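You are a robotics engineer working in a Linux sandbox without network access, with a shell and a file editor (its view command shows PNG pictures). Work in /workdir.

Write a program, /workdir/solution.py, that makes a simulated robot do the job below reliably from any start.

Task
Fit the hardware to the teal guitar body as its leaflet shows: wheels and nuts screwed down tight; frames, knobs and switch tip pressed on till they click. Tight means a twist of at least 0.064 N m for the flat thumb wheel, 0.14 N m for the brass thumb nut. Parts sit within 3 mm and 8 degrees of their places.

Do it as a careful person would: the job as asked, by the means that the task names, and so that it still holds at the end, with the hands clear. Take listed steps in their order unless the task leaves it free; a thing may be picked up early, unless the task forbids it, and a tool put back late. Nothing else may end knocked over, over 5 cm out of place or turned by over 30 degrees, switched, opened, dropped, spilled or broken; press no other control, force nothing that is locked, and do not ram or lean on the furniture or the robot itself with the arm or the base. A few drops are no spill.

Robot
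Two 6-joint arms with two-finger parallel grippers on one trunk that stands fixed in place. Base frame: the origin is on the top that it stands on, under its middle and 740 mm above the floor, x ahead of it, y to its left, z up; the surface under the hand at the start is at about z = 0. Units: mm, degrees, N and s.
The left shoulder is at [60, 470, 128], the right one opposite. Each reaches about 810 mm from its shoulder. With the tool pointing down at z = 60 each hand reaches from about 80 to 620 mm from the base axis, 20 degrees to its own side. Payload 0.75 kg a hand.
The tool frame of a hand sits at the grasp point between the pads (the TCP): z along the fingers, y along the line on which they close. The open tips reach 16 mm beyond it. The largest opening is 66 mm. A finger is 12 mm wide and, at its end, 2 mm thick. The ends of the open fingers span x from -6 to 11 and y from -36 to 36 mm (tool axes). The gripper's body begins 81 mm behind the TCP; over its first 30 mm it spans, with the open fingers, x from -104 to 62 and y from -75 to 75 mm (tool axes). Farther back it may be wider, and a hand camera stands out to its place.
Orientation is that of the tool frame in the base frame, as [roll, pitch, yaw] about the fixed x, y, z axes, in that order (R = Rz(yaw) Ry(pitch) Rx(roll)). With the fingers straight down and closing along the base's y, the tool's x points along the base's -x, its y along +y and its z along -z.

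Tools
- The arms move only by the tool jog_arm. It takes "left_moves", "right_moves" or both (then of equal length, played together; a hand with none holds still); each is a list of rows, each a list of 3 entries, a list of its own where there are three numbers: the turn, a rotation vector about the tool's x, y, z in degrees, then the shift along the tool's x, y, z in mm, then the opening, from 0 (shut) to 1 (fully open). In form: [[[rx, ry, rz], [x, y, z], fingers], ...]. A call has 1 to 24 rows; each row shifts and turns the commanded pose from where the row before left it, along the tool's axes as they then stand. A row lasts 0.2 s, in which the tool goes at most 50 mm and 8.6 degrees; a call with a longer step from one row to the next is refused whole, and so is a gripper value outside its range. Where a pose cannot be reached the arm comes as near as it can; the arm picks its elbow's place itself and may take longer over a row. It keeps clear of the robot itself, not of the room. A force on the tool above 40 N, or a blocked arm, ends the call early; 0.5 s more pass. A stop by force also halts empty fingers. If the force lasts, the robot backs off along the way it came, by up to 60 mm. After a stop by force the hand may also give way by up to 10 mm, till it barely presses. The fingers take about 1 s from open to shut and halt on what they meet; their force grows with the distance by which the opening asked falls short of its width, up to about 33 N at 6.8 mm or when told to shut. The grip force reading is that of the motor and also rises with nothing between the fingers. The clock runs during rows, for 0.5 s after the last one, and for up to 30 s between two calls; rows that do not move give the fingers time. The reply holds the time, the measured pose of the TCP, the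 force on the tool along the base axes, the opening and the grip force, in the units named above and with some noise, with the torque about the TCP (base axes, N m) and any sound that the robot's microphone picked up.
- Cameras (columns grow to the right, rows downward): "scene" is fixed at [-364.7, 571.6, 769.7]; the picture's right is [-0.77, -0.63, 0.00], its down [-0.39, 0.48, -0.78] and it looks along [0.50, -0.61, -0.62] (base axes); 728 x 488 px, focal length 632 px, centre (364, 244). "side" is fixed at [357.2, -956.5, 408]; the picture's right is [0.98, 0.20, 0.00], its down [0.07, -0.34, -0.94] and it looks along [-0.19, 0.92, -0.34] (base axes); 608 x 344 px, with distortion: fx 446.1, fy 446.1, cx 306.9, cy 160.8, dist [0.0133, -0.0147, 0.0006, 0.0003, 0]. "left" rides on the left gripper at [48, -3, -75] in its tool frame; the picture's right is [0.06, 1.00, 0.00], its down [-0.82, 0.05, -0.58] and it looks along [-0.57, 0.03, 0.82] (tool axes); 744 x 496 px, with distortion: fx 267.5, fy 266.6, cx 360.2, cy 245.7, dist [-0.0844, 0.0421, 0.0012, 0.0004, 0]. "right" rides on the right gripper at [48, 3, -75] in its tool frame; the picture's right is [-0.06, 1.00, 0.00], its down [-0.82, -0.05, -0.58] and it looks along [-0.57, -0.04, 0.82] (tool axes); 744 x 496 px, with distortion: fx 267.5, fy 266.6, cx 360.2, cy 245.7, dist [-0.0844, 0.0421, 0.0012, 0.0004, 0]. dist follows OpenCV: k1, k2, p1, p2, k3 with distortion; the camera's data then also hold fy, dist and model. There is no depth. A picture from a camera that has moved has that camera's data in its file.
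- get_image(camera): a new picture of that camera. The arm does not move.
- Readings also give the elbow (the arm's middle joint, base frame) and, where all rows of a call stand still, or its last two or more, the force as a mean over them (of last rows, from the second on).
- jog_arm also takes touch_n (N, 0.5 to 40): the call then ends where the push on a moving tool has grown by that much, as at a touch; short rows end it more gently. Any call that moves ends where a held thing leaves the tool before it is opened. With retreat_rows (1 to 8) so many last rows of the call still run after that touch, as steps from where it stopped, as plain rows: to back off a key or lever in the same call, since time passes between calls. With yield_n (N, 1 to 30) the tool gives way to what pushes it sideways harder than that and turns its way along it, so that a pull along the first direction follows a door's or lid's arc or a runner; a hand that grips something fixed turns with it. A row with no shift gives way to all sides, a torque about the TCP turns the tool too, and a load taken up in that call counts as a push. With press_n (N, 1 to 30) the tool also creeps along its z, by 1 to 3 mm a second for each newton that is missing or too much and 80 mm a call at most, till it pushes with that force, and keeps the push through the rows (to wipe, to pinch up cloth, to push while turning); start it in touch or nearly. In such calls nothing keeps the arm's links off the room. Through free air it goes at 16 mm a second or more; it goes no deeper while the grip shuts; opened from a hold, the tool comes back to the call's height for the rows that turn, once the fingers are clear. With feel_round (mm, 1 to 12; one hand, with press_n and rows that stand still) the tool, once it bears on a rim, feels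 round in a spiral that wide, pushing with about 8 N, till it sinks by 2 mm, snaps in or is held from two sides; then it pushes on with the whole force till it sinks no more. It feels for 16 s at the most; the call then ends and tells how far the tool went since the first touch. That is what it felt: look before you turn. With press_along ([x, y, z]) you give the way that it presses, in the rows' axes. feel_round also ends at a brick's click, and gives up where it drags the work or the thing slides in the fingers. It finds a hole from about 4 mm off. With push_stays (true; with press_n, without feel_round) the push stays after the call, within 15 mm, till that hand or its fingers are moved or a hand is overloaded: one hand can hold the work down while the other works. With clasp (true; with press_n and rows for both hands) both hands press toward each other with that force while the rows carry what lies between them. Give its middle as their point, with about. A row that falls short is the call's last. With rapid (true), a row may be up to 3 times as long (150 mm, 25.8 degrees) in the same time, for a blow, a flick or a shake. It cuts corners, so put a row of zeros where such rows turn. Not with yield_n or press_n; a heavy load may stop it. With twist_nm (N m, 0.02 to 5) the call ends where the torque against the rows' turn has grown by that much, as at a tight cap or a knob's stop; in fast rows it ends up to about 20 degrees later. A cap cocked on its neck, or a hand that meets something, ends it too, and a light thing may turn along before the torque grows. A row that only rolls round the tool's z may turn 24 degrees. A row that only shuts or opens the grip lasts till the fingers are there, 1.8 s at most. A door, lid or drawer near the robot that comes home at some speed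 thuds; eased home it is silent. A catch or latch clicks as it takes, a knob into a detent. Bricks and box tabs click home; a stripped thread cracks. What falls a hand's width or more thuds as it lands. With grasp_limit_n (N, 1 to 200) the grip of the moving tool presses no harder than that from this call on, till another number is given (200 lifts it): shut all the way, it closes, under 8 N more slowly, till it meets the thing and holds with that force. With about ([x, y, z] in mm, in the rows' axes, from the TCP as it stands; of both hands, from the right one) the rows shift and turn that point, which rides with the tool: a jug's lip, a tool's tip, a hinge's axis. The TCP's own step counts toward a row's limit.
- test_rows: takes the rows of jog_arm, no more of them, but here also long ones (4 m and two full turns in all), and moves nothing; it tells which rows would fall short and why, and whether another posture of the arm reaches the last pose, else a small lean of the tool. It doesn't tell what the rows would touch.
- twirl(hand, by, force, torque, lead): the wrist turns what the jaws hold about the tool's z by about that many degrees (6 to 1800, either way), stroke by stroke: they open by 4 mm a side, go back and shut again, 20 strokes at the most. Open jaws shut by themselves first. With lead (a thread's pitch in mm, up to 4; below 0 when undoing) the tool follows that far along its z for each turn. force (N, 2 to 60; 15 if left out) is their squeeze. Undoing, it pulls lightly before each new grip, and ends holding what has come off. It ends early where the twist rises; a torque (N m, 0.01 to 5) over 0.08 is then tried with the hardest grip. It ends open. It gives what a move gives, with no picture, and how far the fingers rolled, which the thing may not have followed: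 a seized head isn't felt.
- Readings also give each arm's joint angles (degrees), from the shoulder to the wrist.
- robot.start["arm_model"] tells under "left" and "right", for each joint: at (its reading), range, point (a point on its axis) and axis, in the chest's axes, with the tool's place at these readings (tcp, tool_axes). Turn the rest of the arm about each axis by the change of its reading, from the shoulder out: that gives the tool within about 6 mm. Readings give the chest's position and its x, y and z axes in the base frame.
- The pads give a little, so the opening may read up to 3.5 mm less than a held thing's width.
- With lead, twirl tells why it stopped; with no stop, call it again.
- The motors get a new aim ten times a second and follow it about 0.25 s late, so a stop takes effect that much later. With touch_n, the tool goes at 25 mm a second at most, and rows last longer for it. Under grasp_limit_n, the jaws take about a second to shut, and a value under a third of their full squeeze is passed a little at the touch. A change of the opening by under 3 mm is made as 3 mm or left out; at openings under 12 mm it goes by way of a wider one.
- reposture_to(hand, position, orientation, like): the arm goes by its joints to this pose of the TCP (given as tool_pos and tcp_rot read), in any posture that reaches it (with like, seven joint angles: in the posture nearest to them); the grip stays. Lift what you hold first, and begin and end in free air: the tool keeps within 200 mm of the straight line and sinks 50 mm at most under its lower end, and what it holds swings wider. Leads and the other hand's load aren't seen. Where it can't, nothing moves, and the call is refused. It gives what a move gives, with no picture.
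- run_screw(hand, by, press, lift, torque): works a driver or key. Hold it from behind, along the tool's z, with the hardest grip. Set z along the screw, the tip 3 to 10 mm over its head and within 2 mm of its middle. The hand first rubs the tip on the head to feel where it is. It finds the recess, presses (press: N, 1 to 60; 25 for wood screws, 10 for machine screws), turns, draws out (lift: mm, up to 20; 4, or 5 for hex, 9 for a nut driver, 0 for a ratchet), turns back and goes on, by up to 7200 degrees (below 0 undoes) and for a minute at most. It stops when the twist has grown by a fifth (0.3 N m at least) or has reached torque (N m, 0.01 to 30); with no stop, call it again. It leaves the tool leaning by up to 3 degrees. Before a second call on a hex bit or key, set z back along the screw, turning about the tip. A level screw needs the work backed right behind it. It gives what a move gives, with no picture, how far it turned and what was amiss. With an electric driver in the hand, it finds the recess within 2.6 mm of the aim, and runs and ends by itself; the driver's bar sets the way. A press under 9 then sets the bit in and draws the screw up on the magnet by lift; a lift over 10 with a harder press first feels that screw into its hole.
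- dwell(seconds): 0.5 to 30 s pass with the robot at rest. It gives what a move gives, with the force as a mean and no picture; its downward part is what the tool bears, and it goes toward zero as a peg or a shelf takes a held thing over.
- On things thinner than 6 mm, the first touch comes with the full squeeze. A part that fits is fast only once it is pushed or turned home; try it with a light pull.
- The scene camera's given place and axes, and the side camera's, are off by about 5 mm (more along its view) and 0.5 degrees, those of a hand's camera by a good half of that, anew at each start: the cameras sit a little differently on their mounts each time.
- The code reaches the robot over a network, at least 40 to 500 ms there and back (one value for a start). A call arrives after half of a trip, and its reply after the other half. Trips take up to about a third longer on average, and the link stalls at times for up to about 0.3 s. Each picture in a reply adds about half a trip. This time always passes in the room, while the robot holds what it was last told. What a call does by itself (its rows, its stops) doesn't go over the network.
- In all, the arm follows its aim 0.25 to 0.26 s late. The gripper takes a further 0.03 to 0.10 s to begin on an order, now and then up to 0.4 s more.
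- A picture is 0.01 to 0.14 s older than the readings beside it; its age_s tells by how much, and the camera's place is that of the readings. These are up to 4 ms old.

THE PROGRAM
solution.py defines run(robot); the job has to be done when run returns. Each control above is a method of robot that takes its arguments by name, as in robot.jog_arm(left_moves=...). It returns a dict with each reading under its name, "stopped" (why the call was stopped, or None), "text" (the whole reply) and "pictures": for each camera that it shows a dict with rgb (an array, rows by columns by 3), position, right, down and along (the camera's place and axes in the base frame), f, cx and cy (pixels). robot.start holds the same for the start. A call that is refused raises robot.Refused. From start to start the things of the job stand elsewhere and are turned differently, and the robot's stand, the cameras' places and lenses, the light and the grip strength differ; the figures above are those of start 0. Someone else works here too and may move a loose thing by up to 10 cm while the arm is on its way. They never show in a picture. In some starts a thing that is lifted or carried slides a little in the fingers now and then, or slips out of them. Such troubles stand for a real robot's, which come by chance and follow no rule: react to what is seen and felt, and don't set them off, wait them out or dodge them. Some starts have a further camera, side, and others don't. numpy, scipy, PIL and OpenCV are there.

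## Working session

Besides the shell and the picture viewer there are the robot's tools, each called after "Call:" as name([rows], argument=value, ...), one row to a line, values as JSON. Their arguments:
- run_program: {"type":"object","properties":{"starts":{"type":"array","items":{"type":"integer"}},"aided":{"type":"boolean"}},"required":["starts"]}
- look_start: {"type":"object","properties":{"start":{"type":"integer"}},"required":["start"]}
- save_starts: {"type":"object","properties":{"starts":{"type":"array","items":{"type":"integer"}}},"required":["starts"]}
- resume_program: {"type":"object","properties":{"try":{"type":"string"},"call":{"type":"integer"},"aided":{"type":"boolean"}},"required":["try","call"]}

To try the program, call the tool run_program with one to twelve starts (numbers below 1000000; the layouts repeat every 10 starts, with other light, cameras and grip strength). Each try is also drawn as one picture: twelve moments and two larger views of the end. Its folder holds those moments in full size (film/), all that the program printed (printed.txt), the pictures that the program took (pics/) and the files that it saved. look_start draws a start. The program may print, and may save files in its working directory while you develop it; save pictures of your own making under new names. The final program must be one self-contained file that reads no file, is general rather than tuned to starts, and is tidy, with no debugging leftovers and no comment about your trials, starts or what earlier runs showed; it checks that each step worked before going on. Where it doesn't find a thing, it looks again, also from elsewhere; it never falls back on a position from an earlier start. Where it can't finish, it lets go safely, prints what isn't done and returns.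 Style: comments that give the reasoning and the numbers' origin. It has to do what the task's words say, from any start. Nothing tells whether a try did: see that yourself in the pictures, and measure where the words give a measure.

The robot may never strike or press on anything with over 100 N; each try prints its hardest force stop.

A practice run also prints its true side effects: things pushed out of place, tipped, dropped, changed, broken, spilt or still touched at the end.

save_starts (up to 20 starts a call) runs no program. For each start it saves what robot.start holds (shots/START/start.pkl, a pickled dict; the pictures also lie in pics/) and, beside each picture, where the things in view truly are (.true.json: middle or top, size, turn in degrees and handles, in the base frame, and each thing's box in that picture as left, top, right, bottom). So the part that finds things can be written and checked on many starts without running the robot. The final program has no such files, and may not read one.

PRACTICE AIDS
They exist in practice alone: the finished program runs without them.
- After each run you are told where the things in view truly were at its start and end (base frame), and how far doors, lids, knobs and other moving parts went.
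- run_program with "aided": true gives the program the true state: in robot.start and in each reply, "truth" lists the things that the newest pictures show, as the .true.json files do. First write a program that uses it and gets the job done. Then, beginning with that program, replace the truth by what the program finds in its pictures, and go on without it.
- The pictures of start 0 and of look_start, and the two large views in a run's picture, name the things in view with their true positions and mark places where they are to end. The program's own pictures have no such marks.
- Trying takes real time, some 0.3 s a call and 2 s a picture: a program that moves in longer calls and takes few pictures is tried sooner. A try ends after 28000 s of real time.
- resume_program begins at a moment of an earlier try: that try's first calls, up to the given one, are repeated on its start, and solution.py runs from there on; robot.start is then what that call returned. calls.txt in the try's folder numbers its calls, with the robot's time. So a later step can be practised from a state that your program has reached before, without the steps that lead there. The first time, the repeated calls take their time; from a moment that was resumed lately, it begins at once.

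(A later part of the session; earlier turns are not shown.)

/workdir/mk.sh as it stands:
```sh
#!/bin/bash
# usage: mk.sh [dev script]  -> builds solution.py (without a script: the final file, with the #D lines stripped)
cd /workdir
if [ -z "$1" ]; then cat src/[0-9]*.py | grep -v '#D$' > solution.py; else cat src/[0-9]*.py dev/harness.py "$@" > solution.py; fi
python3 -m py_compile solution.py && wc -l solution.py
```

```bash
cd /workdir; cat src/1_base.py src/2_shapes.py src/4_vision.py | grep -v '#D$'
```

```text
"""Fit the hardware to the guitar body, in the order of its leaflet.

Units are mm, N and radians; poses are 4x4 matrices in the base frame.
"""
import re
from collections import namedtuple
from copy import copy
from functools import cached_property, lru_cache
from itertools import product

import cv2
import numpy as np
from scipy.interpolate import CubicSpline
from scipy.spatial.transform import Rotation

DEG = np.pi / 180
inv = np.linalg.inv
norm = np.linalg.norm


# ---------------------------------------------------------------- poses

def pose(rotation=None, position=(0, 0, 0)):
    T = np.eye(4)
    if rotation is not None:
        T[:3, :3] = rotation
    T[:3, 3] = position
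    return T


def shift(x=0.0, y=0.0, z=0.0):
    return pose(None, (x, y, z))


def turn(axis, angle):
    """Rotation about the x, y or z axis (0, 1, 2)."""
    i, j = (axis + 1) % 3, (axis + 2) % 3
    T = np.eye(4)
    T[i, i] = T[j, j] = np.cos(angle)
    T[j, i] = np.sin(angle)
    T[i, j] = -T[j, i]
    return T


def from_vector(v):
    """Pose from a shift and a rotation vector."""
    return pose(cv2.Rodrigues(np.array(v[3:], float))[0], v[:3])


def to_vector(T):
    return np.r_[T[:3, 3], Rotation.from_matrix(T[:3, :3]).as_rotvec()]


def apply(T, points):
    return np.asarray(points, float) @ T[:3, :3].T + T[:3, 3]


def wrap(angle, period=2 * np.pi):
    return (angle + period / 2) % period - period / 2


def heading(T):
    return np.arctan2(T[1, 0], T[0, 0])


def lean(T):
    """Angle between a pose's z axis and straight up."""
    return np.arccos(np.clip(T[2, 2], -1, 1))


def flat(T):
    """Whether a pose is upright or upside down."""
    return abs(T[2, 2]) > np.cos(8 * DEG)


def standing(x, y, z, yaw=0.0):
    return shift(x, y, z) @ turn(2, yaw)


DOWN = turn(1, np.pi)   # fingers down, closing along y, camera on the robot's side


# ---------------------------------------------------------------- shapes

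def along_edges(corners, z, step=2.0, closed=True):
    """Points on a polygon's sides, clear of its corners, and the sides' directions."""
    corners = np.array(corners, float)
    ends = np.roll(corners, -1, 0)
    points, directions = [], []
    for a, b in list(zip(corners, ends))[:None if closed else -1]:
        n = max(2, int(norm(b - a) / step))
        points.append(a + (np.arange(n)[:, None] + 1) / (n + 1) * (b - a))
        directions.append(np.tile((b - a) / norm(b - a), (n, 1)))
    points, directions = np.vstack(points), np.vstack(directions)
    return np.c_[points, np.full(len(points), z)], np.c_[directions, np.zeros(len(points))]


def along_circle(radius, z, at=(0, 0)):
    a = np.linspace(0, 2 * np.pi, int(np.clip(4 * radius, 14, 48)), endpoint=False)
    return (np.c_[at[0] + radius * np.cos(a), at[1] + radius * np.sin(a), 0 * a + z],
            np.c_[-np.sin(a), np.cos(a), 0 * a])


def rectangle(width, length, at=(0, 0)):
    return np.array([(-1, -1), (1, -1), (1, 1), (-1, 1)]) * (width / 2, length / 2) + at


def facing(eye, z):
    """1 if the eye looks down on a level face, -1 if up; 0 if it sees it edge on, within 5 degrees."""
    return np.sign(eye[2] - z) * (abs(eye[2] - z) > 0.087 * norm(eye[:2]))


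class Solid:
    """An upright convex column from z0 to z1: the base of Cylinder and Prism.

    edges names those that show in a picture: "top", "foot" and "sides".
    """

    def contour(self, eye):
        for name, (points, directions), faces_eye in (("top", self.top, facing(eye, self.z1) > 0),
                                                      ("foot", self.foot, facing(eye, self.z0) < 0)):
            if name in self.edges:
                outward = np.c_[directions[:, 1], -directions[:, 0]]
                keep = faces_eye | ((outward * (eye[:2] - points[:, :2])).sum(1) > 0)
                yield points[keep], directions[keep]
        n = int((self.z1 - self.z0) / 1.6) - 1
        if "sides" in self.edges and n > 1:
            for a, b in self.uprights(eye):
                a, b = np.r_[a, self.z0], np.r_[b, self.z1]
                yield np.linspace(a, b, n + 2)[1:-1], np.tile((b - a) / norm(b - a), (n, 1))

    def hides(self, points, eye, margin):
        """Which points have this solid, grown by margin, between them and the eye."""
        ray = eye - points
        rise = np.where(np.abs(ray[:, 2]) < 1e-6, 1e-6, ray[:, 2])
        a, b = (self.z0 - margin - points[:, 2]) / rise, (self.z1 + margin - points[:, 2]) / rise
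        enter, leave = np.maximum(np.minimum(a, b), 0), np.minimum(np.maximum(a, b), 1)
        return (enter < leave) & self.crossed(points[:, :2], ray[:, :2], enter, leave, margin)


class Cylinder(Solid):
    def __init__(self, radius, z0, z1, at=(0, 0), edges="top foot sides", top_radius=None):
        self.radius, self.top_radius = radius, top_radius or radius
        self.z0, self.z1, self.at, self.edges = z0, z1, np.array(at, float), edges
        self.top, self.foot = along_circle(self.top_radius, z1, at), along_circle(radius, z0, at)

    def uprights(self, eye):
        off = eye[:2] - self.at
        widening = (self.top_radius - self.radius) / (self.z1 - self.z0)
        radius = self.radius + widening * (eye[2] - self.z0)
        if norm(off) < abs(radius) + 0.2 * abs(eye[2] - self.z1):   # seen end on
            return []
        a = np.arctan2(off[1], off[0]) + np.array([-1, 1]) * np.arccos(radius / norm(off))
        return [(self.at + self.radius * d, self.at + self.top_radius * d)
                for d in np.c_[np.cos(a), np.sin(a)]]

    def crossed(self, start, ray, enter, leave, margin):
        start = start - self.at
        t = np.clip(-(start * ray).sum(1) / ((ray * ray).sum(1) + 1e-9), enter, leave)
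        return norm(start + t[:, None] * ray, axis=1) < self.top_radius + margin


class Cone(Cylinder):
    """The tapering end of a cylinder.  Its foot shows where it is the outline, and all round from above."""

    def contour(self, eye):
        yield from super().contour(eye)
        points, directions = self.foot
        outward = (np.c_[directions[:, 1], -directions[:, 0]] * (eye - points)[:, :2]).sum(1)
        taper = (self.radius - self.top_radius) / (self.z1 - self.z0)
        from_above = norm(eye[:2]) < 0.45 * (eye[2] - self.z0)
        keep = ((outward < 0) | from_above) & (outward + taper * (eye[2] - self.z0) > 0)
        yield points[keep], directions[keep]


class Prism(Solid):
    def __init__(self, corners, z0, z1, edges="top foot sides"):
        self.corners, self.z0, self.z1, self.edges = np.array(corners, float), z0, z1, edges
        self.top, self.foot = along_edges(corners, z1), along_edges(corners, z0)
        side = np.roll(self.corners, -1, 0) - self.corners
        self.normals = np.c_[side[:, 1], -side[:, 0]] / norm(side, axis=1)[:, None]

    def uprights(self, eye):
        near = (self.normals * (eye[:2] - self.corners)).sum(1) > 0
        return [(corner, corner) for corner in self.corners[near != np.roll(near, 1)]]

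    def crossed(self, start, ray, enter, leave, margin):
        room = (self.normals * self.corners).sum(1) + margin - start @ self.normals.T
        rate = ray @ self.normals.T
        t = room / np.where(np.abs(rate) < 1e-9, 1e-9, rate)
        enter = np.maximum(enter, np.where(rate < 0, t, -np.inf).max(1))
        return enter < np.minimum(leave, np.where(rate >= 0, t, np.inf).min(1))


class Shape:
    """Solids, plus lines drawn on faces that look up (marks) or down (undermarks)."""

    def __init__(self, solids, marks=(), undermarks=()):
        self.solids, self.marks, self.undermarks = list(solids), list(marks), list(undermarks)

    def contour(self, eye, smallest=0):
        """Points on the edges that the eye can see, and the edges' directions."""
        lines = [line for solid in self.solids for line in solid.contour(eye)]
        lines += [line for line in self.marks if facing(eye, line[0][0, 2]) > 0]
        lines += [line for line in self.undermarks if facing(eye, line[0][0, 2]) < 0]
        lines = [line for line in lines if len(line[0]) and np.ptp(line[0], axis=0).max() > smallest]
        points, directions = (np.vstack(a) for a in zip(*lines, np.zeros((2, 0, 3))))
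        # Where an edge is foreshortened its points would pile up, so they are thinned out.
        length = norm(np.cross(directions, points - eye), axis=1) / norm(points - eye, axis=1)
        seen = (np.diff(np.floor(np.cumsum(np.minimum(1.2 * length, 1))), prepend=0) > 0)
        seen &= (length > 0.2) & ~self.hides(points, eye, -0.4)
        return points[seen], directions[seen]

    def hides(self, points, eye, margin):
        return np.any([solid.hides(points, eye, margin) for solid in self.solids], axis=0)


class Assembly:
    """A shape with parts on it, which are given with their poses in its axes; below z = 0 they are sunk in.

    The parts have some play, so each joins in with a few edge points only.
    """

    def __init__(self, shape, parts):
        self.things = [(shape, np.eye(4))] + parts

    def contour(self, eye):
        lines = []
        for i, (shape, T) in enumerate(self.things):
            points, directions = shape.contour(apply(inv(T), eye))
            some = slice(None, None, len(points) // 24 + 1 if i else 1)
            lines.append((apply(T, points[some]), directions[some] @ T[:3, :3].T, 0 * points[some, 0] + i))
        points, directions, owners = map(np.concatenate, zip(*lines))
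        seen = points[:, 2] > -0.5
        for i, (shape, T) in enumerate(self.things):
            seen &= (owners == i) | ~shape.hides(apply(inv(T), points), apply(inv(T), eye), 1.2)
        return points[seen], directions[seen]


# ---------------------------------------------------------------- pictures

# Straight edges of one finger (start and end; tool axes, y counted from the fingertip's face).
FINGER_EDGES = np.array([
    [(7.9, 0.0, 16.28), (-0.88, -0.05, 16.22)], [(-1.35, 0.08, 15.36), (-25.45, 6.71, -51.95)],
    [(8.64, 1.61, 17.22), (18.67, 25.1, -34.39)], [(9.71, 7.21, -42.16), (6.06, 3.48, -18.22)],
    [(10.55, 6.88, -42.96), (17.04, 7.93, -49.88)], [(9.11, 8.28, -54.92), (-5.6, 7.38, -55.4)],
    [(25.19, 14.99, -43.3), (25.47, 20.58, -43.11)]])
# Two rings of points that together cover a finger as its camera sees it.
FINGER_COVER = [
    [(8, 0, 16.3), (8.5, 1.9, 16.3), (18.7, 25.1, -34.4), (25.2, 23, -43.2), (26, 30, -44),
     (30, 30, -54), (22, 34, -66), (-20, 30, -76), (-34, 9, -76), (-25.5, 6.7, -52), (-1.1, 0, 16.2)],
    [(25.2, 8, -43.2), (25.4, 26, -43.2), (22, 26, -60), (22, 8, -60)]]
EDGE_MIN = 0.015   # wood grain and shadow rims stay below this contrast per pixel


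def lookup(image, uv):
    """An image's values at any array of (column, row) positions."""
    flat = np.asarray(uv, np.float32).reshape(-1, 2)
    rows = -(-len(flat) // 1024)    # remap wants a 2-D array of moderate size
    grid = np.zeros((max(rows, 1) * 1024, 2), np.float32)
    grid[:len(flat)] = flat
    values = cv2.remap(image, grid.reshape(-1, 1024, 2), None, cv2.INTER_LINEAR,
                       borderMode=cv2.BORDER_REPLICATE)
    return values.reshape(-1, *image.shape[2:])[:len(flat)].reshape(uv.shape[:-1] + image.shape[2:])


class Picture:
    """A camera picture with the pose from which it was taken."""

    def __init__(self, data, camera=None):
        self.lens = data
        u, _, v = np.linalg.svd(np.array([data["right"], data["down"], data["along"]]).T)
        self.told = pose(u @ v, data["position"])
        self.camera = self.told if camera is None else camera
        self.free = np.zeros(data["rgb"].shape[:2], np.uint8)   # 255 where no finger is in the way
        self.free[4:-4, 4:-4] = 255

    def blurred(self, sigma):
        return cv2.GaussianBlur(self.lens["rgb"].astype(np.float32), (0, 0), sigma)

    @cached_property
    def fine(self):
        return self.blurred(0.7)

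    @cached_property
    def soft(self):
        return self.blurred(3.0)

    @cached_property
    def grain(self):
        """The slope that the sensor's noise alone makes, which in the dark would pass for edges."""
        fine = self.blurred(0.7)
        return 2.5 * np.median(np.abs(fine - cv2.GaussianBlur(fine, (0, 0), 1.2)).mean(2))

    def window(self, points, margin=40):
        """The piece of the picture round some points, which is quicker to work on than the whole."""
        uv, lens = self.pixels(points), self.lens
        left, top = (uv.min(0) - margin).clip(0).astype(int)
        right, bottom = (uv.max(0) + margin).astype(int)
        area = np.s_[top:bottom, left:right]
        piece = Picture(dict(lens, rgb=lens["rgb"][area], cx=lens["cx"] - left, cy=lens["cy"] - top),
                        self.camera)
        piece.grain, piece.free = self.grain, self.free[area]
        return piece

    def project(self, points):
        """Pixels of points given in the camera's axes."""
        lens = self.lens
        x, y = (points[..., i] / np.maximum(points[..., 2], 1e-3) for i in (0, 1))
        k1, k2, p1, p2, k3 = lens.get("dist", np.zeros(5))
        r = np.minimum(x * x + y * y, 9.0)
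        s = 1 + r * (k1 + r * (k2 + r * k3))
        u = x * s + 2 * p1 * x * y + p2 * (r + 2 * x * x)
        v = y * s + p1 * (r + 2 * y * y) + 2 * p2 * x * y
        return np.stack([lens["f"] * u + lens["cx"], lens.get("fy", lens["f"]) * v + lens["cy"]],
                        -1).clip(-5000, 5000)

    def pixels(self, points):
        return self.project(apply(inv(self.camera), points))

    def shows(self, uv):
        return lookup(self.free, uv) > 252

    def mask_fingers(self, mount, width):
        for ring in FINGER_COVER:
            ring = np.array(ring) + (0, width / 2, 0)
            ring = np.vstack([np.linspace(a, b, 6) for a, b in zip(ring, np.roll(ring, -1, 0))])
            for side in (-1, 1):
                points = apply(inv(mount), ring * (1, side, 1))
                points[:, 2] = np.maximum(points[:, 2], norm(points[:, :2], axis=1) / 2.5)
                polygon = [self.project(points).round().astype(np.int32)]
                cv2.fillPoly(self.free, polygon, 0)
                cv2.polylines(self.free, polygon, True, 0, 6)

    def across(self, points, directions):
        """Pixels of edge points (camera axes), and the picture's directions across the edges."""
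        uv = self.project(points)
        t = self.project(points + 0.2 * directions) - uv
        t /= norm(t, axis=1)[:, None] + 1e-9
        return uv, np.c_[t[:, 1], -t[:, 0]]

    def find_edges(self, uv, normals, reach):
        """Distance along each normal to the likeliest edge within reach, and its contrast.

        Contrast is what the fine picture's slope has over the soft one's: that keeps the
        sharp rims of things and drops the rims of shadows.  It is taken relative to the
        brightness, as black parts often lie in the hand's own shadow.
        """
        steps = np.arange(-reach - 1.5, reach + 1.51, 0.5)
        line = uv[:, None] + steps[None, :, None] * normals[:, None]
        aside = np.c_[-normals[:, 1], normals[:, 0]][:, None]
        fine = sum(lookup(self.fine, line + k * aside) for k in (-1, 0, 1)) / 3
        soft = lookup(self.soft, line)
        slope, soft_slope = (norm(a[:, 4:] - a[:, :-4], axis=2) / 2 for a in (fine, soft))
        contrast = (slope - soft_slope - self.grain) / (np.minimum(soft[:, 2:-2].mean(2), 70) + 12)
        before, here, after = slope[:, :-2], slope[:, 1:-1], slope[:, 2:]
        contrast = np.maximum(contrast[:, 1:-1], 0) * ((here >= before) & (here >= after))
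        steps = steps[3:-3]
        merit = contrast / (contrast + 0.08) * np.exp(-0.5 * (steps / (0.8 * reach)) ** 2)
        best = np.arange(len(uv)), merit.argmax(1)
        peak = 0.25 * (before - after)[best] / np.minimum((before - 2 * here + after)[best], -1e-6)
        return steps[best[1]] + peak.clip(-0.5, 0.5), contrast[best]

    @cached_property
    def edge_field(self):
        """Edge contrast with doubled direction angle, so that crossing edges cancel."""
        terms = []
        for image in (self.fine, self.soft):
            gx, gy = (cv2.Sobel(image, -1, *d, scale=1 / 8) for d in ((1, 0), (0, 1)))
            terms.append([cv2.transform(a, np.ones((1, 3))) for a in (gx * gx, gy * gy, gx * gy)])
        (xx, yy, xy), (soft_xx, soft_yy, _) = terms
        contrast = np.maximum(np.sqrt(xx + yy) - np.sqrt(soft_xx + soft_yy) - self.grain, 0)
        contrast /= np.minimum(self.soft.mean(2), 70) + 12
        weight = contrast / (contrast + 0.06) / (xx + yy + 1e-6) * (self.free > 0)
        return np.dstack([(xx - yy) * weight, 2 * xy * weight])

    def edge_rays(self):
        """For each pixel on an edge: the rays to its two ends (base axes), and its strength."""
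        field, lens = self.edge_field, self.lens
        strength, angle = norm(field, axis=2), np.arctan2(field[..., 1], field[..., 0]) / 2
        slopes = [(3000 * strength * f(angle)).astype(np.int16) for f in (np.cos, np.sin)]
        at = np.nonzero(cv2.Canny(*slopes, 950, 1300, L2gradient=True))
        half = 0.5 * np.c_[-np.sin(angle[at]), np.cos(angle[at])]
        uv = np.stack([np.c_[at[1], at[0]] + side * half for side in (-1, 1)], 1)
        matrix = np.array([[lens["f"], 0, lens["cx"]], [0, lens["fy"], lens["cy"]], [0, 0, 1]])
        rays = cv2.undistortPoints(uv.reshape(-1, 1, 2), matrix, np.array(lens["dist"], float))
        rays = np.dstack([rays.reshape(-1, 2, 2), np.ones((len(uv), 2))])
        return rays @ self.camera[:3, :3].T, strength[at]


Fit = namedtuple("Fit", "pose support count information")


def visible_edges(picture, shape, T, others=()):
    """The shape's edge points (its own axes) that the picture can show, with their directions.

    others are (shape, pose) of things that may stand in the way.
    """
    eye = picture.camera[:3, 3]
    points, directions = shape.contour(apply(inv(T), eye))
    seen = apply(inv(picture.camera) @ T, points)
    keep = (seen[:, 2] > 15) & picture.shows(picture.project(seen))
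    points, directions = points[keep], directions[keep]
    for other, place in others:
        keep = ~other.hides(apply(inv(place) @ T, points), apply(inv(place), eye), 1.2)
        points, directions = points[keep], directions[keep]
    return points, directions


def fit(pictures, shape, start, spread, others=(), reaches=(4, 3, 2, 1.5), pivot=None, prior=None):
    """Move a shape from the pose start till its edges lie on the edges in the pictures.

    spread is the doubt (3 shifts, 3 turns) in the pose prior, in the axes of pivot.  Support
    is the share of the shape's visible edge points that found an edge within a pixel.
    """
    prior = start if prior is None else prior
    pivot = prior if pivot is None else pivot
    T, weights = start, 1 / np.asarray(spread, float) ** 2
    for reach in reaches:
        jacobians, misses, trusts = [np.zeros((0, 6))], [np.zeros(0)], [np.zeros(0)]
        for picture in pictures:
            points, directions = visible_edges(picture, shape, T, others)
            to_camera = inv(picture.camera) @ T
            seen = apply(to_camera, points)
            uv, normals = picture.across(seen, directions @ to_camera[:3, :3].T)
            miss, contrast = picture.find_edges(uv, normals, reach)
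            axes = (inv(picture.camera) @ pivot)[:3, :3].T
            rate = np.stack([((picture.project(seen + 0.01 * a) - uv) * normals).sum(1)
                             for a in axes], 1) / 0.01
            jacobians.append(np.c_[rate, np.cross(apply(inv(pivot) @ T, points), rate)])
            misses.append(miss)
            trusts.append((contrast > EDGE_MIN) * contrast / (contrast + 0.04))
        J, miss, trust = np.vstack(jacobians), np.concatenate(misses), np.concatenate(trusts)
        moved, step = to_vector(inv(pivot) @ T @ inv(prior) @ pivot), np.zeros(6)
        for _ in range(4):
            # Neighbouring points err alike, so each counts as good to 1 px only.
            w = trust / (1 + ((miss - J @ step) / (0.35 * reach)) ** 2)
            information = J.T @ (w[:, None] * J)
            step = np.linalg.solve(information + np.diag(weights), J.T @ (w * miss) - weights * moved)
        T = pivot @ from_vector(step) @ inv(pivot) @ T
    hits = (trust > 0) & (np.abs(miss - J @ step) < 1.0)
    return Fit(T, hits.sum() / max(len(hits), 1), len(hits), information)


def grid(*ranges):
    """All combinations of steps, from (half width, step) for each axis."""
    axes = [np.arange(-int(half / step), int(half / step) + 1) * step for half, step in ranges]
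    return np.stack(np.meshgrid(*axes, indexing="ij"), -1).reshape(-1, len(axes))


def search(pictures, shape, poses, offsets, blur=1.0, keep=3):
    """The best distinct placements among the poses shifted by the offsets (base axes)."""
    fields = [cv2.GaussianBlur(picture.edge_field, (0, 0), blur) for picture in pictures]
    found = []
    for T in poses:
        score = np.zeros(len(offsets))
        for picture, field in zip(pictures, fields):
            points, directions = shape.contour(apply(inv(T), picture.camera[:3, 3]))
            every = max(1, len(points) // 70)
            to_camera = inv(picture.camera) @ T
            seen = apply(to_camera, points[::every])
            _, n = picture.across(seen, directions[::every] @ to_camera[:3, :3].T)
            uv = picture.project(seen[None] + (offsets @ picture.camera[:3, :3])[:, None])
            wanted = np.c_[n[:, 0] ** 2 - n[:, 1] ** 2, 2 * n[:, 0] * n[:, 1]]
            score += (lookup(field, uv) * wanted).sum(2).mean(1)
        for _ in range(keep):
            best = score.argmax()
            found.append((score[best], shift(*offsets[best]) @ T))
            score[norm(offsets - offsets[best], axis=1) < 3] = -1
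    chosen = []
    for _, T in sorted(found, key=lambda f: -f[0]):
        steps = [to_vector(inv(other) @ T) for other in chosen]
        if all(norm(s[:3]) > 2.5 or norm(s[3:]) > 8 * DEG for s in steps):
            chosen.append(T)
        if len(chosen) == keep:
            break
    return chosen


class Fingers:
    """Both fingers' edges, as a shape in the tool's axes."""

    def __init__(self, width):
        lines = [(np.linspace(0.15, 0.85, n)[:, None] * (b - a) + a + (0, width / 2, 0),
                  np.tile((b - a) / norm(b - a), (n, 1)))
                 for (a, b), n in zip(FINGER_EDGES, (8, 24, 18, 6, 5, 6, 5))]
        self.lines = [np.vstack([a, a * (1, -1, 1)]) for a in map(np.vstack, zip(*lines))]

    def contour(self, eye):
        return self.lines


def find_mount(data, told, width):
    """The camera's true pose on its hand, from where the open fingers show in a picture."""
    picture, fingers = Picture(data, told), Fingers(width)
    spread = [2.5] * 3 + [0.25 * DEG] * 3
    fits = [fit([picture], fingers, T, spread, reaches=(6, 4, 3, 2, 1.5), prior=np.eye(4),
                pivot=shift(*told[:3, 3]))
            for T in search([picture], fingers, [np.eye(4)], grid(*[(7, 0.7)] * 3), blur=2.0)]
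    best = max(fits, key=lambda f: f.support)
    return inv(best.pose) @ told, best.support


def tealness(red, green, blue):
    """1 for the body's lacquer, 0 for wood, steel and all else."""
    return ((np.minimum(green, blue + 0.15 * green) - red) / (green + 15) / 0.25).clip(0, 1)


def search_body(picture):
    """The body's rough pose: its outline has teal on the inside and none outside."""
    teal = cv2.GaussianBlur((tealness(*cv2.split(picture.soft)) - 0.4) * (picture.free > 0), (0, 0), 2)
    floor = np.c_[grid((480, 4), (480, 4)), np.full(241 * 241, BODY_HEIGHT)] + (330, 0, 0)
    seen = apply(inv(picture.camera), floor)
    plan = (lookup(teal, picture.project(seen)) * (seen[:, 2] > 30)).reshape(241, 241)
    found = []
    for yaw in np.arange(-40, 41, 2.5) * DEG:
        ring = apply(turn(2, yaw), body_outline(6.0)[0])[:, 1::-1] / 4 + 70
        inside = cv2.fillPoly(np.zeros((141, 141), np.float32), [ring.round().astype(np.int32)], 1)
        pattern = 2 * inside - cv2.dilate(inside, np.ones((13, 13)))
        score = cv2.filter2D(plan.astype(np.float32), -1, pattern, borderType=cv2.BORDER_CONSTANT)
        found.append((score.max(), standing(*floor[score.argmax()], yaw)))
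    return max(found, key=lambda f: f[0])[1]
```

```bash
cd /workdir; cat src/5_arm.py | grep -v '#D$'
```

```text
# ---------------------------------------------------------------- arms

# Link lengths and joint ranges are those of robot.start["arm_model"].  The first joint's range
# is narrower: test_rows reports the robot's own body in the way beyond 76 degrees.
UPPER_ARM, ELBOW_OFFSET, FOREARM, HAND = 300.0, 59.55, 300.0, 199.7
JOINT_AXES = (2, 1, 1, 0, 1, 0)
JOINT_RANGES = np.array([(-76, -104, 14, -175, 5, -175), (76, 70, 178, 175, 126, 175)]) * DEG
LINKS = [np.eye(4), np.eye(4), shift(ELBOW_OFFSET, 0, UPPER_ARM) @ turn(1, -np.pi / 2),
         shift(FOREARM), np.eye(4), np.eye(4)]
FLANGE = shift(HAND) @ turn(1, np.pi / 2)
# Friction lets each joint trail its aim by about this much (measured by turning back).
FRICTION = np.array([0.25, 0.5, 0.45, 0.15, 0.2, 0.2]) * DEG
# Motor torque for each radian that a joint trails its aim, in N mm (from the force readings).
STIFFNESS = np.array([43, 265, 227, 10.4, 37, 10.4]) * 1000
FULL_OPENING = 66.0
PAD = np.array([3.0, 0.0, 12.2])   # the middle of the fingertips' gripping faces, in tool axes
SAG = 2.0                          # a hand that is shaken loose settles this far below its aim


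class Trouble(Exception):
    """A step did not work; the message says what was seen or felt."""

    weight = 1   # how many attempts it uses up


class Stuck(Trouble):
    """All that the program knows has been tried, so that going on is of little use."""

    weight = 5


class NoWay(Trouble):
    """The hand cannot get to where it is wanted, but it has touched nothing."""


def between(A, B, count):
    """Poses on the straight way from A to B, without A."""
    spin = to_vector(inv(A) @ B)[3:]
    return [pose((A @ from_vector(np.r_[0, 0, 0, s * spin]))[:3, :3],
                 A[:3, 3] + s * (B[:3, 3] - A[:3, 3])) for s in np.arange(1, count + 1) / count]


class Arm:
    """One arm with its camera.

    The motors' readings are off from the true angles by offsets, which the Survey finds.
    Poses that go in and out of this class are true ones.  q holds the angles as read, and
    aim the angles of the commanded pose, which no reading tells and which is kept track of.
    """

    def __init__(self, robot, side, sounds):
        self.robot, self.side = robot, side
        self.sounds = sounds   # what the microphone has picked up, whichever arm moved
        start = robot.start
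        self.shoulder = np.add(start["arm_model"][side]["point"][1], start["chest position"])
        self.offsets = np.zeros(6)
        self.opening = FULL_OPENING
        self.take_readings(robot.dwell(seconds=0.5))
        self.aim = self.q
        self.mount = self.told_mount = inv(self.tool) @ Picture(self.snap()).told

    def frames(self, q):
        """The frames of the six joints, then the tool's."""
        frames = [shift(*self.shoulder)]
        for link, axis, angle in zip(LINKS, JOINT_AXES, q):
            frames.append(frames[-1] @ link @ turn(axis, angle))
        return frames[1:] + [frames[-1] @ FLANGE]

    def forward(self, q):
        return self.frames(q)[-1]

    def inverse(self, T):
        """Joint angles with the elbow up, for a pose or an array of poses.

        Beyond its reach the arm is stretched toward the pose, with the elbow out of its range.
        """
        x, y, z, tool = (T[..., :3, i] for i in range(4))
        wrist = tool - HAND * z - self.shoulder
        upper, bend = np.hypot(UPPER_ARM, ELBOW_OFFSET), np.arctan2(ELBOW_OFFSET, UPPER_ARM)
        d = np.clip(norm(wrist, axis=-1), 10, upper + FOREARM - 1e-6)
        at_shoulder = np.arccos((upper ** 2 + d ** 2 - FOREARM ** 2) / (2 * upper * d))
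        at_elbow = np.arccos((upper ** 2 + FOREARM ** 2 - d ** 2) / (2 * upper * FOREARM))
        q1 = np.arctan2(wrist[..., 1], wrist[..., 0])
        q2 = np.arctan2(norm(wrist[..., :2], axis=-1), wrist[..., 2]) - at_shoulder - bend
        q3 = np.pi - at_elbow + bend
        dip = q2 + q3 - np.pi / 2
        ahead = np.stack([np.cos(q1) * np.cos(dip), np.sin(q1) * np.cos(dip), -np.sin(dip)], -1)
        aside = np.stack([-np.sin(q1), np.cos(q1), 0 * q1], -1)
        under = np.cross(aside, ahead)
        return np.stack([q1, q2, q3, np.arctan2((aside * z).sum(-1), (under * z).sum(-1)),
                         np.arccos((ahead * z).sum(-1).clip(-1, 1)),
                         np.arctan2((ahead * y).sum(-1), -(ahead * x).sum(-1))], -1)

    def angles(self, T):
        """The readings at which the tool is truly at T."""
        return self.inverse(T) - self.offsets

    def reaches(self, T, margin=1 * DEG):
        q = self.angles(T)
        return np.all((q > JOINT_RANGES[0] + margin) & (q < JOINT_RANGES[1] - margin), axis=-1)

    @property
    def tool(self):
        return self.forward(self.q + self.offsets)

    def take_readings(self, reply):
        read = {key[len(self.side) + 1:]: value for key, value in reply.items()
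                if key.startswith(self.side + "_")}
        rotation = Rotation.from_euler("xyz", read["tcp_rot"], degrees=True).as_matrix()
        self.q = self.inverse(pose(rotation, read["tool_pos"]))
        self.width = read["width"]
        self.force = np.array(read.get("mean force", read["force"]))
        self.twist = -np.dot(read["moment"], rotation[:, 2])
        self.stopped = reply["stopped"]
        self.sounds += [str(reply["heard"])] if reply.get("heard") else []

    def rows(self, aims):
        """Rows that take the commanded pose from the first of these angles through the others."""
        poses = [self.forward(aim) for aim in aims]
        steps = [to_vector(inv(A) @ B) for A, B in zip(poses, poses[1:])]
        return [[list(s[3:] / DEG), list(s[:3]), self.opening / FULL_OPENING] for s in steps]

    def send(self, rows, aim, **options):
        """One call, which ends at aim unless it is stopped; a stop that was not asked for raises."""
        try:
            reply = self.robot.jog_arm(**{self.side + "_moves": rows}, **options)
        except self.robot.Refused as refusal:
            raise Trouble(f"a move was refused ({refusal})") from None
        self.take_readings(reply)
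        self.aim = self.q if self.stopped else aim
        if self.stopped and (set(options) <= {"about"} or "left the tool" in self.stopped):
            raise Trouble(self.stopped.split(";")[0])
        if "out of reach" in reply["text"]:
            self.reset()
            raise NoWay("the arm cannot get there")

    def reset(self):
        """Command the pose that the arm has, when it is no longer known what is commanded."""
        T = self.forward(self.q)
        orientation = Rotation.from_matrix(T[:3, :3]).as_euler("xyz", degrees=True)
        try:
            self.take_readings(self.robot.reposture_to(
                hand=self.side, position=list(T[:3, 3]), orientation=list(orientation),
                like=list(np.insert(self.q / DEG, 2, 0))))
        except self.robot.Refused:
            self.send(self.rows([self.aim] * 9), self.aim, yield_n=1)
        self.aim = self.q

    def split(self, a, b, pace):
        """Even steps from the angles a to b, of at most pace mm and 7.5 degrees at the tool."""
        rows = np.array([row[:2] for row in self.rows(np.linspace(a, b, 2 + int(np.abs(b - a).max() * 6)))])
        count = len(rows) * (norm(rows, axis=2) / (7.5, pace)).max()
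        return list(np.linspace(a, b, int(count) + 2)[1:])

    def play(self, aims, rest=1, pace=42.0):
        steps = [self.aim]
        for aim in aims:
            steps += self.split(steps[-1], aim, pace)
        steps += steps[-1:] * rest
        for first in range(0, len(steps) - 1, 24):
            piece = steps[first:first + 25]
            self.send(self.rows(piece), piece[-1])

    def follow(self, poses, touching=False, pace=42.0):
        """Go through the poses, with all joints turning evenly from one to the next.

        A joint that turns back stands still till its aim has crossed the friction, so the
        aim is put ahead of it; only by a part for small turns, or the arm hunts to and fro.
        """
        aims, q, lead = [], self.q, self.aim - self.q
        for goal in map(self.angles, poses):
            lead = np.clip(lead + 2 * (goal - q), -FRICTION, FRICTION)
            aims.append(goal + lead)
            q = goal
        self.play(aims, pace=pace)
        if not touching:
            # In free air no joint trails by more than its friction, which corrects the record.
            resting = np.clip(self.aim - self.q, -FRICTION, FRICTION)
            self.aim = self.q + np.where(np.abs(lead) < FRICTION, resting, lead)

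    def line(self, T, pace=20.0, start=None):
        start = self.tool if start is None else start
        return between(start, T, int(norm(T[:3, 3] - start[:3, 3]) / pace) + 1)

    def move(self, T, pace=20.0, touching=False):
        self.follow(self.line(T, pace), touching)

    def miss(self, T):
        """Where the fingertips are, from where they would be at T (base axes)."""
        return apply(self.tool, PAD) - apply(T, PAD)

    def ease(self, T, heights=(14, 7, 0), tolerance=(1.3, 1.3, 1.3), run_up=16):
        """Come down to T in steps.

        A joint at rest breaks loose with a jump of 0.2 to 0.4 degrees, so nudging to and fro
        is no use.  Steps in one direction keep the joints sliding, each makes up for the
        last one's miss, and a poor landing is tried again from above.
        """
        def check(height):
            if self.miss(T)[2] > height + 3 and self.force[2] > 8:
                raise Trouble("the hand met something on its way down")

        for height in heights:
            self.move(shift(z=height) @ T)
            check(height)
        for slack in (1, 1.25, 1.5):
            if norm(self.miss(T) / tolerance) < slack:
                break
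            self.follow([shift(z=run_up * h) @ T for h in (0.5, 1, 1, 0.67, 0.33, 0)])
            check(0)

    def levers(self, T):
        """How the fingertips move for a turn of each joint (one row for each)."""
        frames = np.array(self.frames(self.inverse(T)))
        return np.cross(frames[range(6), :3, JOINT_AXES], apply(T, PAD) - frames[:6, :3, 3])

    def push(self, T, force):
        """Bear straight down with this force on what holds the fingertips at about T.

        The joints are unequally soft, so a pose commanded straight below would also push
        sideways, hard enough to slide the guitar.  Here each joint gets just its own share.
        """
        lead = -force * self.levers(T)[:, 2] / STIFFNESS
        self.play([self.angles(shift(z=SAG) @ T) + lead + np.clip(lead, -FRICTION, FRICTION)], rest=3, pace=6)

    def relax(self):
        """Aim at where the arm is, so that it neither pushes nor springs when the fingers open."""
        self.play([self.angles(shift(z=SAG) @ self.tool)], pace=10)

    def tug(self):
        """Pull up too lightly to shift the guitar; whether the hand comes free."""
        start = self.tool
        for force in (4, 7):
            self.push(start, -force)
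            if self.miss(start)[2] > 1.5:
                return True
            if self.force[2] < -6:
                break
        self.relax()
        return False

    def lower(self, T, depth):
        """Sink along the vertical through T, to depth below it or till the hand bears on something.

        Returns how far below T it got.
        """
        levers = self.levers(T)
        stiffness = inv(levers.T @ (levers / STIFFNESS[:, None]))
        step = np.clip(9 / norm(stiffness[:, 2]), 2.5, 7)   # makes about 9 N if it is blocked
        sunk = -self.miss(T)[2]
        while sunk < depth:
            before = sunk
            # Friction can swallow a step or a push, so they grow till the reading shows that the
            # hand bears.  Only then is it a push, which in free air would swing the hand aside.
            for steps in (1, 1.7, 2.4):
                self.move(shift(z=-before - steps * step) @ T, touching=True)
                if -self.miss(T)[2] > before + step / 2 or self.force[2] > 5:
                    break
            for force in (7, 10, 13):
                if -self.miss(T)[2] > before + step / 2 or (force > 7 and self.force[2] > 6.5):
                    break
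                self.push(self.tool, force)
            sunk = -self.miss(T)[2]
            if sunk < before + 1.2 or norm(self.miss(T)[:2]) > 4:   # it rests, or it slides off something
                break
            if sunk > 2:
                T = shift(*self.miss(T)[:2]) @ T
        return sunk

    def feel(self):
        """Rub a held part round on the rim that it rests on, so that it finds the hole."""
        self.send(self.rows([self.aim] * 11), self.aim, press_n=5, feel_round=3,
                  press_along=list(-self.tool[2, :3]))
        if not self.stopped:    # a search that runs out leaves the command a centimetre off
            self.reset()

    def roll(self, angle, x, **options):
        """Turn about the line along the fingers that lies at this tool x; False if stopped."""
        count = int(abs(angle) * max(1 / (24 * DEG), abs(x) / 1.8)) + 1   # a quick roll may shift 2 mm a row
        rows = [[[0, 0, step / DEG], [0, 0, 0], self.opening / FULL_OPENING]
                for step in [angle / count] * count + [0]]
        aim = self.inverse(self.forward(self.aim) @ shift(x) @ turn(2, angle) @ shift(-x))
        self.send(rows, aim, about=[x, 0, 0], **options)
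        return not self.stopped

    def set_fingers(self, opening):
        self.opening = float(np.clip(opening, 0, FULL_OPENING))
        self.play([], rest=2 + int(abs(self.opening - self.width) / 12))

    def allows(self, T):
        """Whether the arm can come down to T, and a little farther, without meeting the robot itself."""
        over = shift(z=30) @ T
        way = [self.aim, *np.linspace(self.angles(shift(z=20) @ self.tool), self.angles(over), 12),
               self.angles(shift(z=-5) @ T)]
        try:
            text = self.robot.test_rows(**{self.side + "_moves": self.rows(way)})["text"]
        except self.robot.Refused:
            return False
        # The first rows only tell how close to the robot the hand is now.
        short = re.findall(r"\d+", text.split("(")[0])
        return "robot's" not in text or max(map(int, short), default=len(way)) < 4

    def snap(self):
        return self.robot.get_image(camera=self.side)["pictures"][self.side]

    def look(self):
        picture = Picture(self.snap())
        picture.arm, picture.q = self, self.inverse(picture.told @ inv(self.told_mount))
        self.locate(picture)
        picture.mask_fingers(self.mount, self.width)
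        return picture

    def locate(self, picture):
        picture.tool = self.forward(picture.q + self.offsets)
        picture.camera = picture.tool @ self.mount


class Survey:
    """The body's pose and both arms' joint offsets, from all pictures of the body so far."""

    # Doubts before any picture: the body lies level on its mat; the readings are some degrees off.
    BODY_DOUBT = [100, 100, 1.0, 0.05 * DEG, 0.05 * DEG, 1]
    OFFSET_DOUBT = [1.5 * DEG] * 6
    # What constant offsets leave unexplained in a picture's pose.
    SCATTER = np.diag(np.square([0.3] * 3 + [0.1 * DEG] * 3))

    def __init__(self, arms, body):
        self.arms, self.body, self.sights = arms, body, []

    def add(self, arm, picture, found):
        """Take in a fit of the body, made with the body as its pivot."""
        weight = inv(inv(found.information + 1e-6 * np.eye(6)) + self.SCATTER)
        self.sights.append((arm, picture.q, arm.mount @ inv(picture.camera) @ found.pose, weight))
        for _ in range(2):
            self.improve()

    def improve(self):
        level = standing(*self.body[:2, 3], BODY_HEIGHT, heading(self.body))
        normal = np.diag(1 / np.r_[self.BODY_DOUBT, self.OFFSET_DOUBT * len(self.arms)] ** 2)
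        gradient = normal @ np.concatenate([to_vector(inv(level) @ self.body)]
                                           + [arm.offsets for arm in self.arms])
        to_body = inv(self.body)
        for arm, q, seen, weight in self.sights:
            frames = to_body @ np.array(arm.frames(q + arm.offsets))
            axes, first = frames[range(6), :3, JOINT_AXES], 6 + 6 * self.arms.index(arm)
            J = np.zeros((6, len(normal)))
            J[:, :6] = -np.eye(6)
            J[:, first:first + 6] = np.c_[np.cross(frames[:6, :3, 3], axes), axes].T
            normal += J.T @ weight @ J
            gradient += J.T @ weight @ to_vector(frames[6] @ seen)
        step = -np.linalg.solve(normal, gradient).reshape(-1, 6)
        self.body = self.body @ from_vector(step[0])
        for arm, change in zip(self.arms, step[1:]):
            arm.offsets = arm.offsets + change
```

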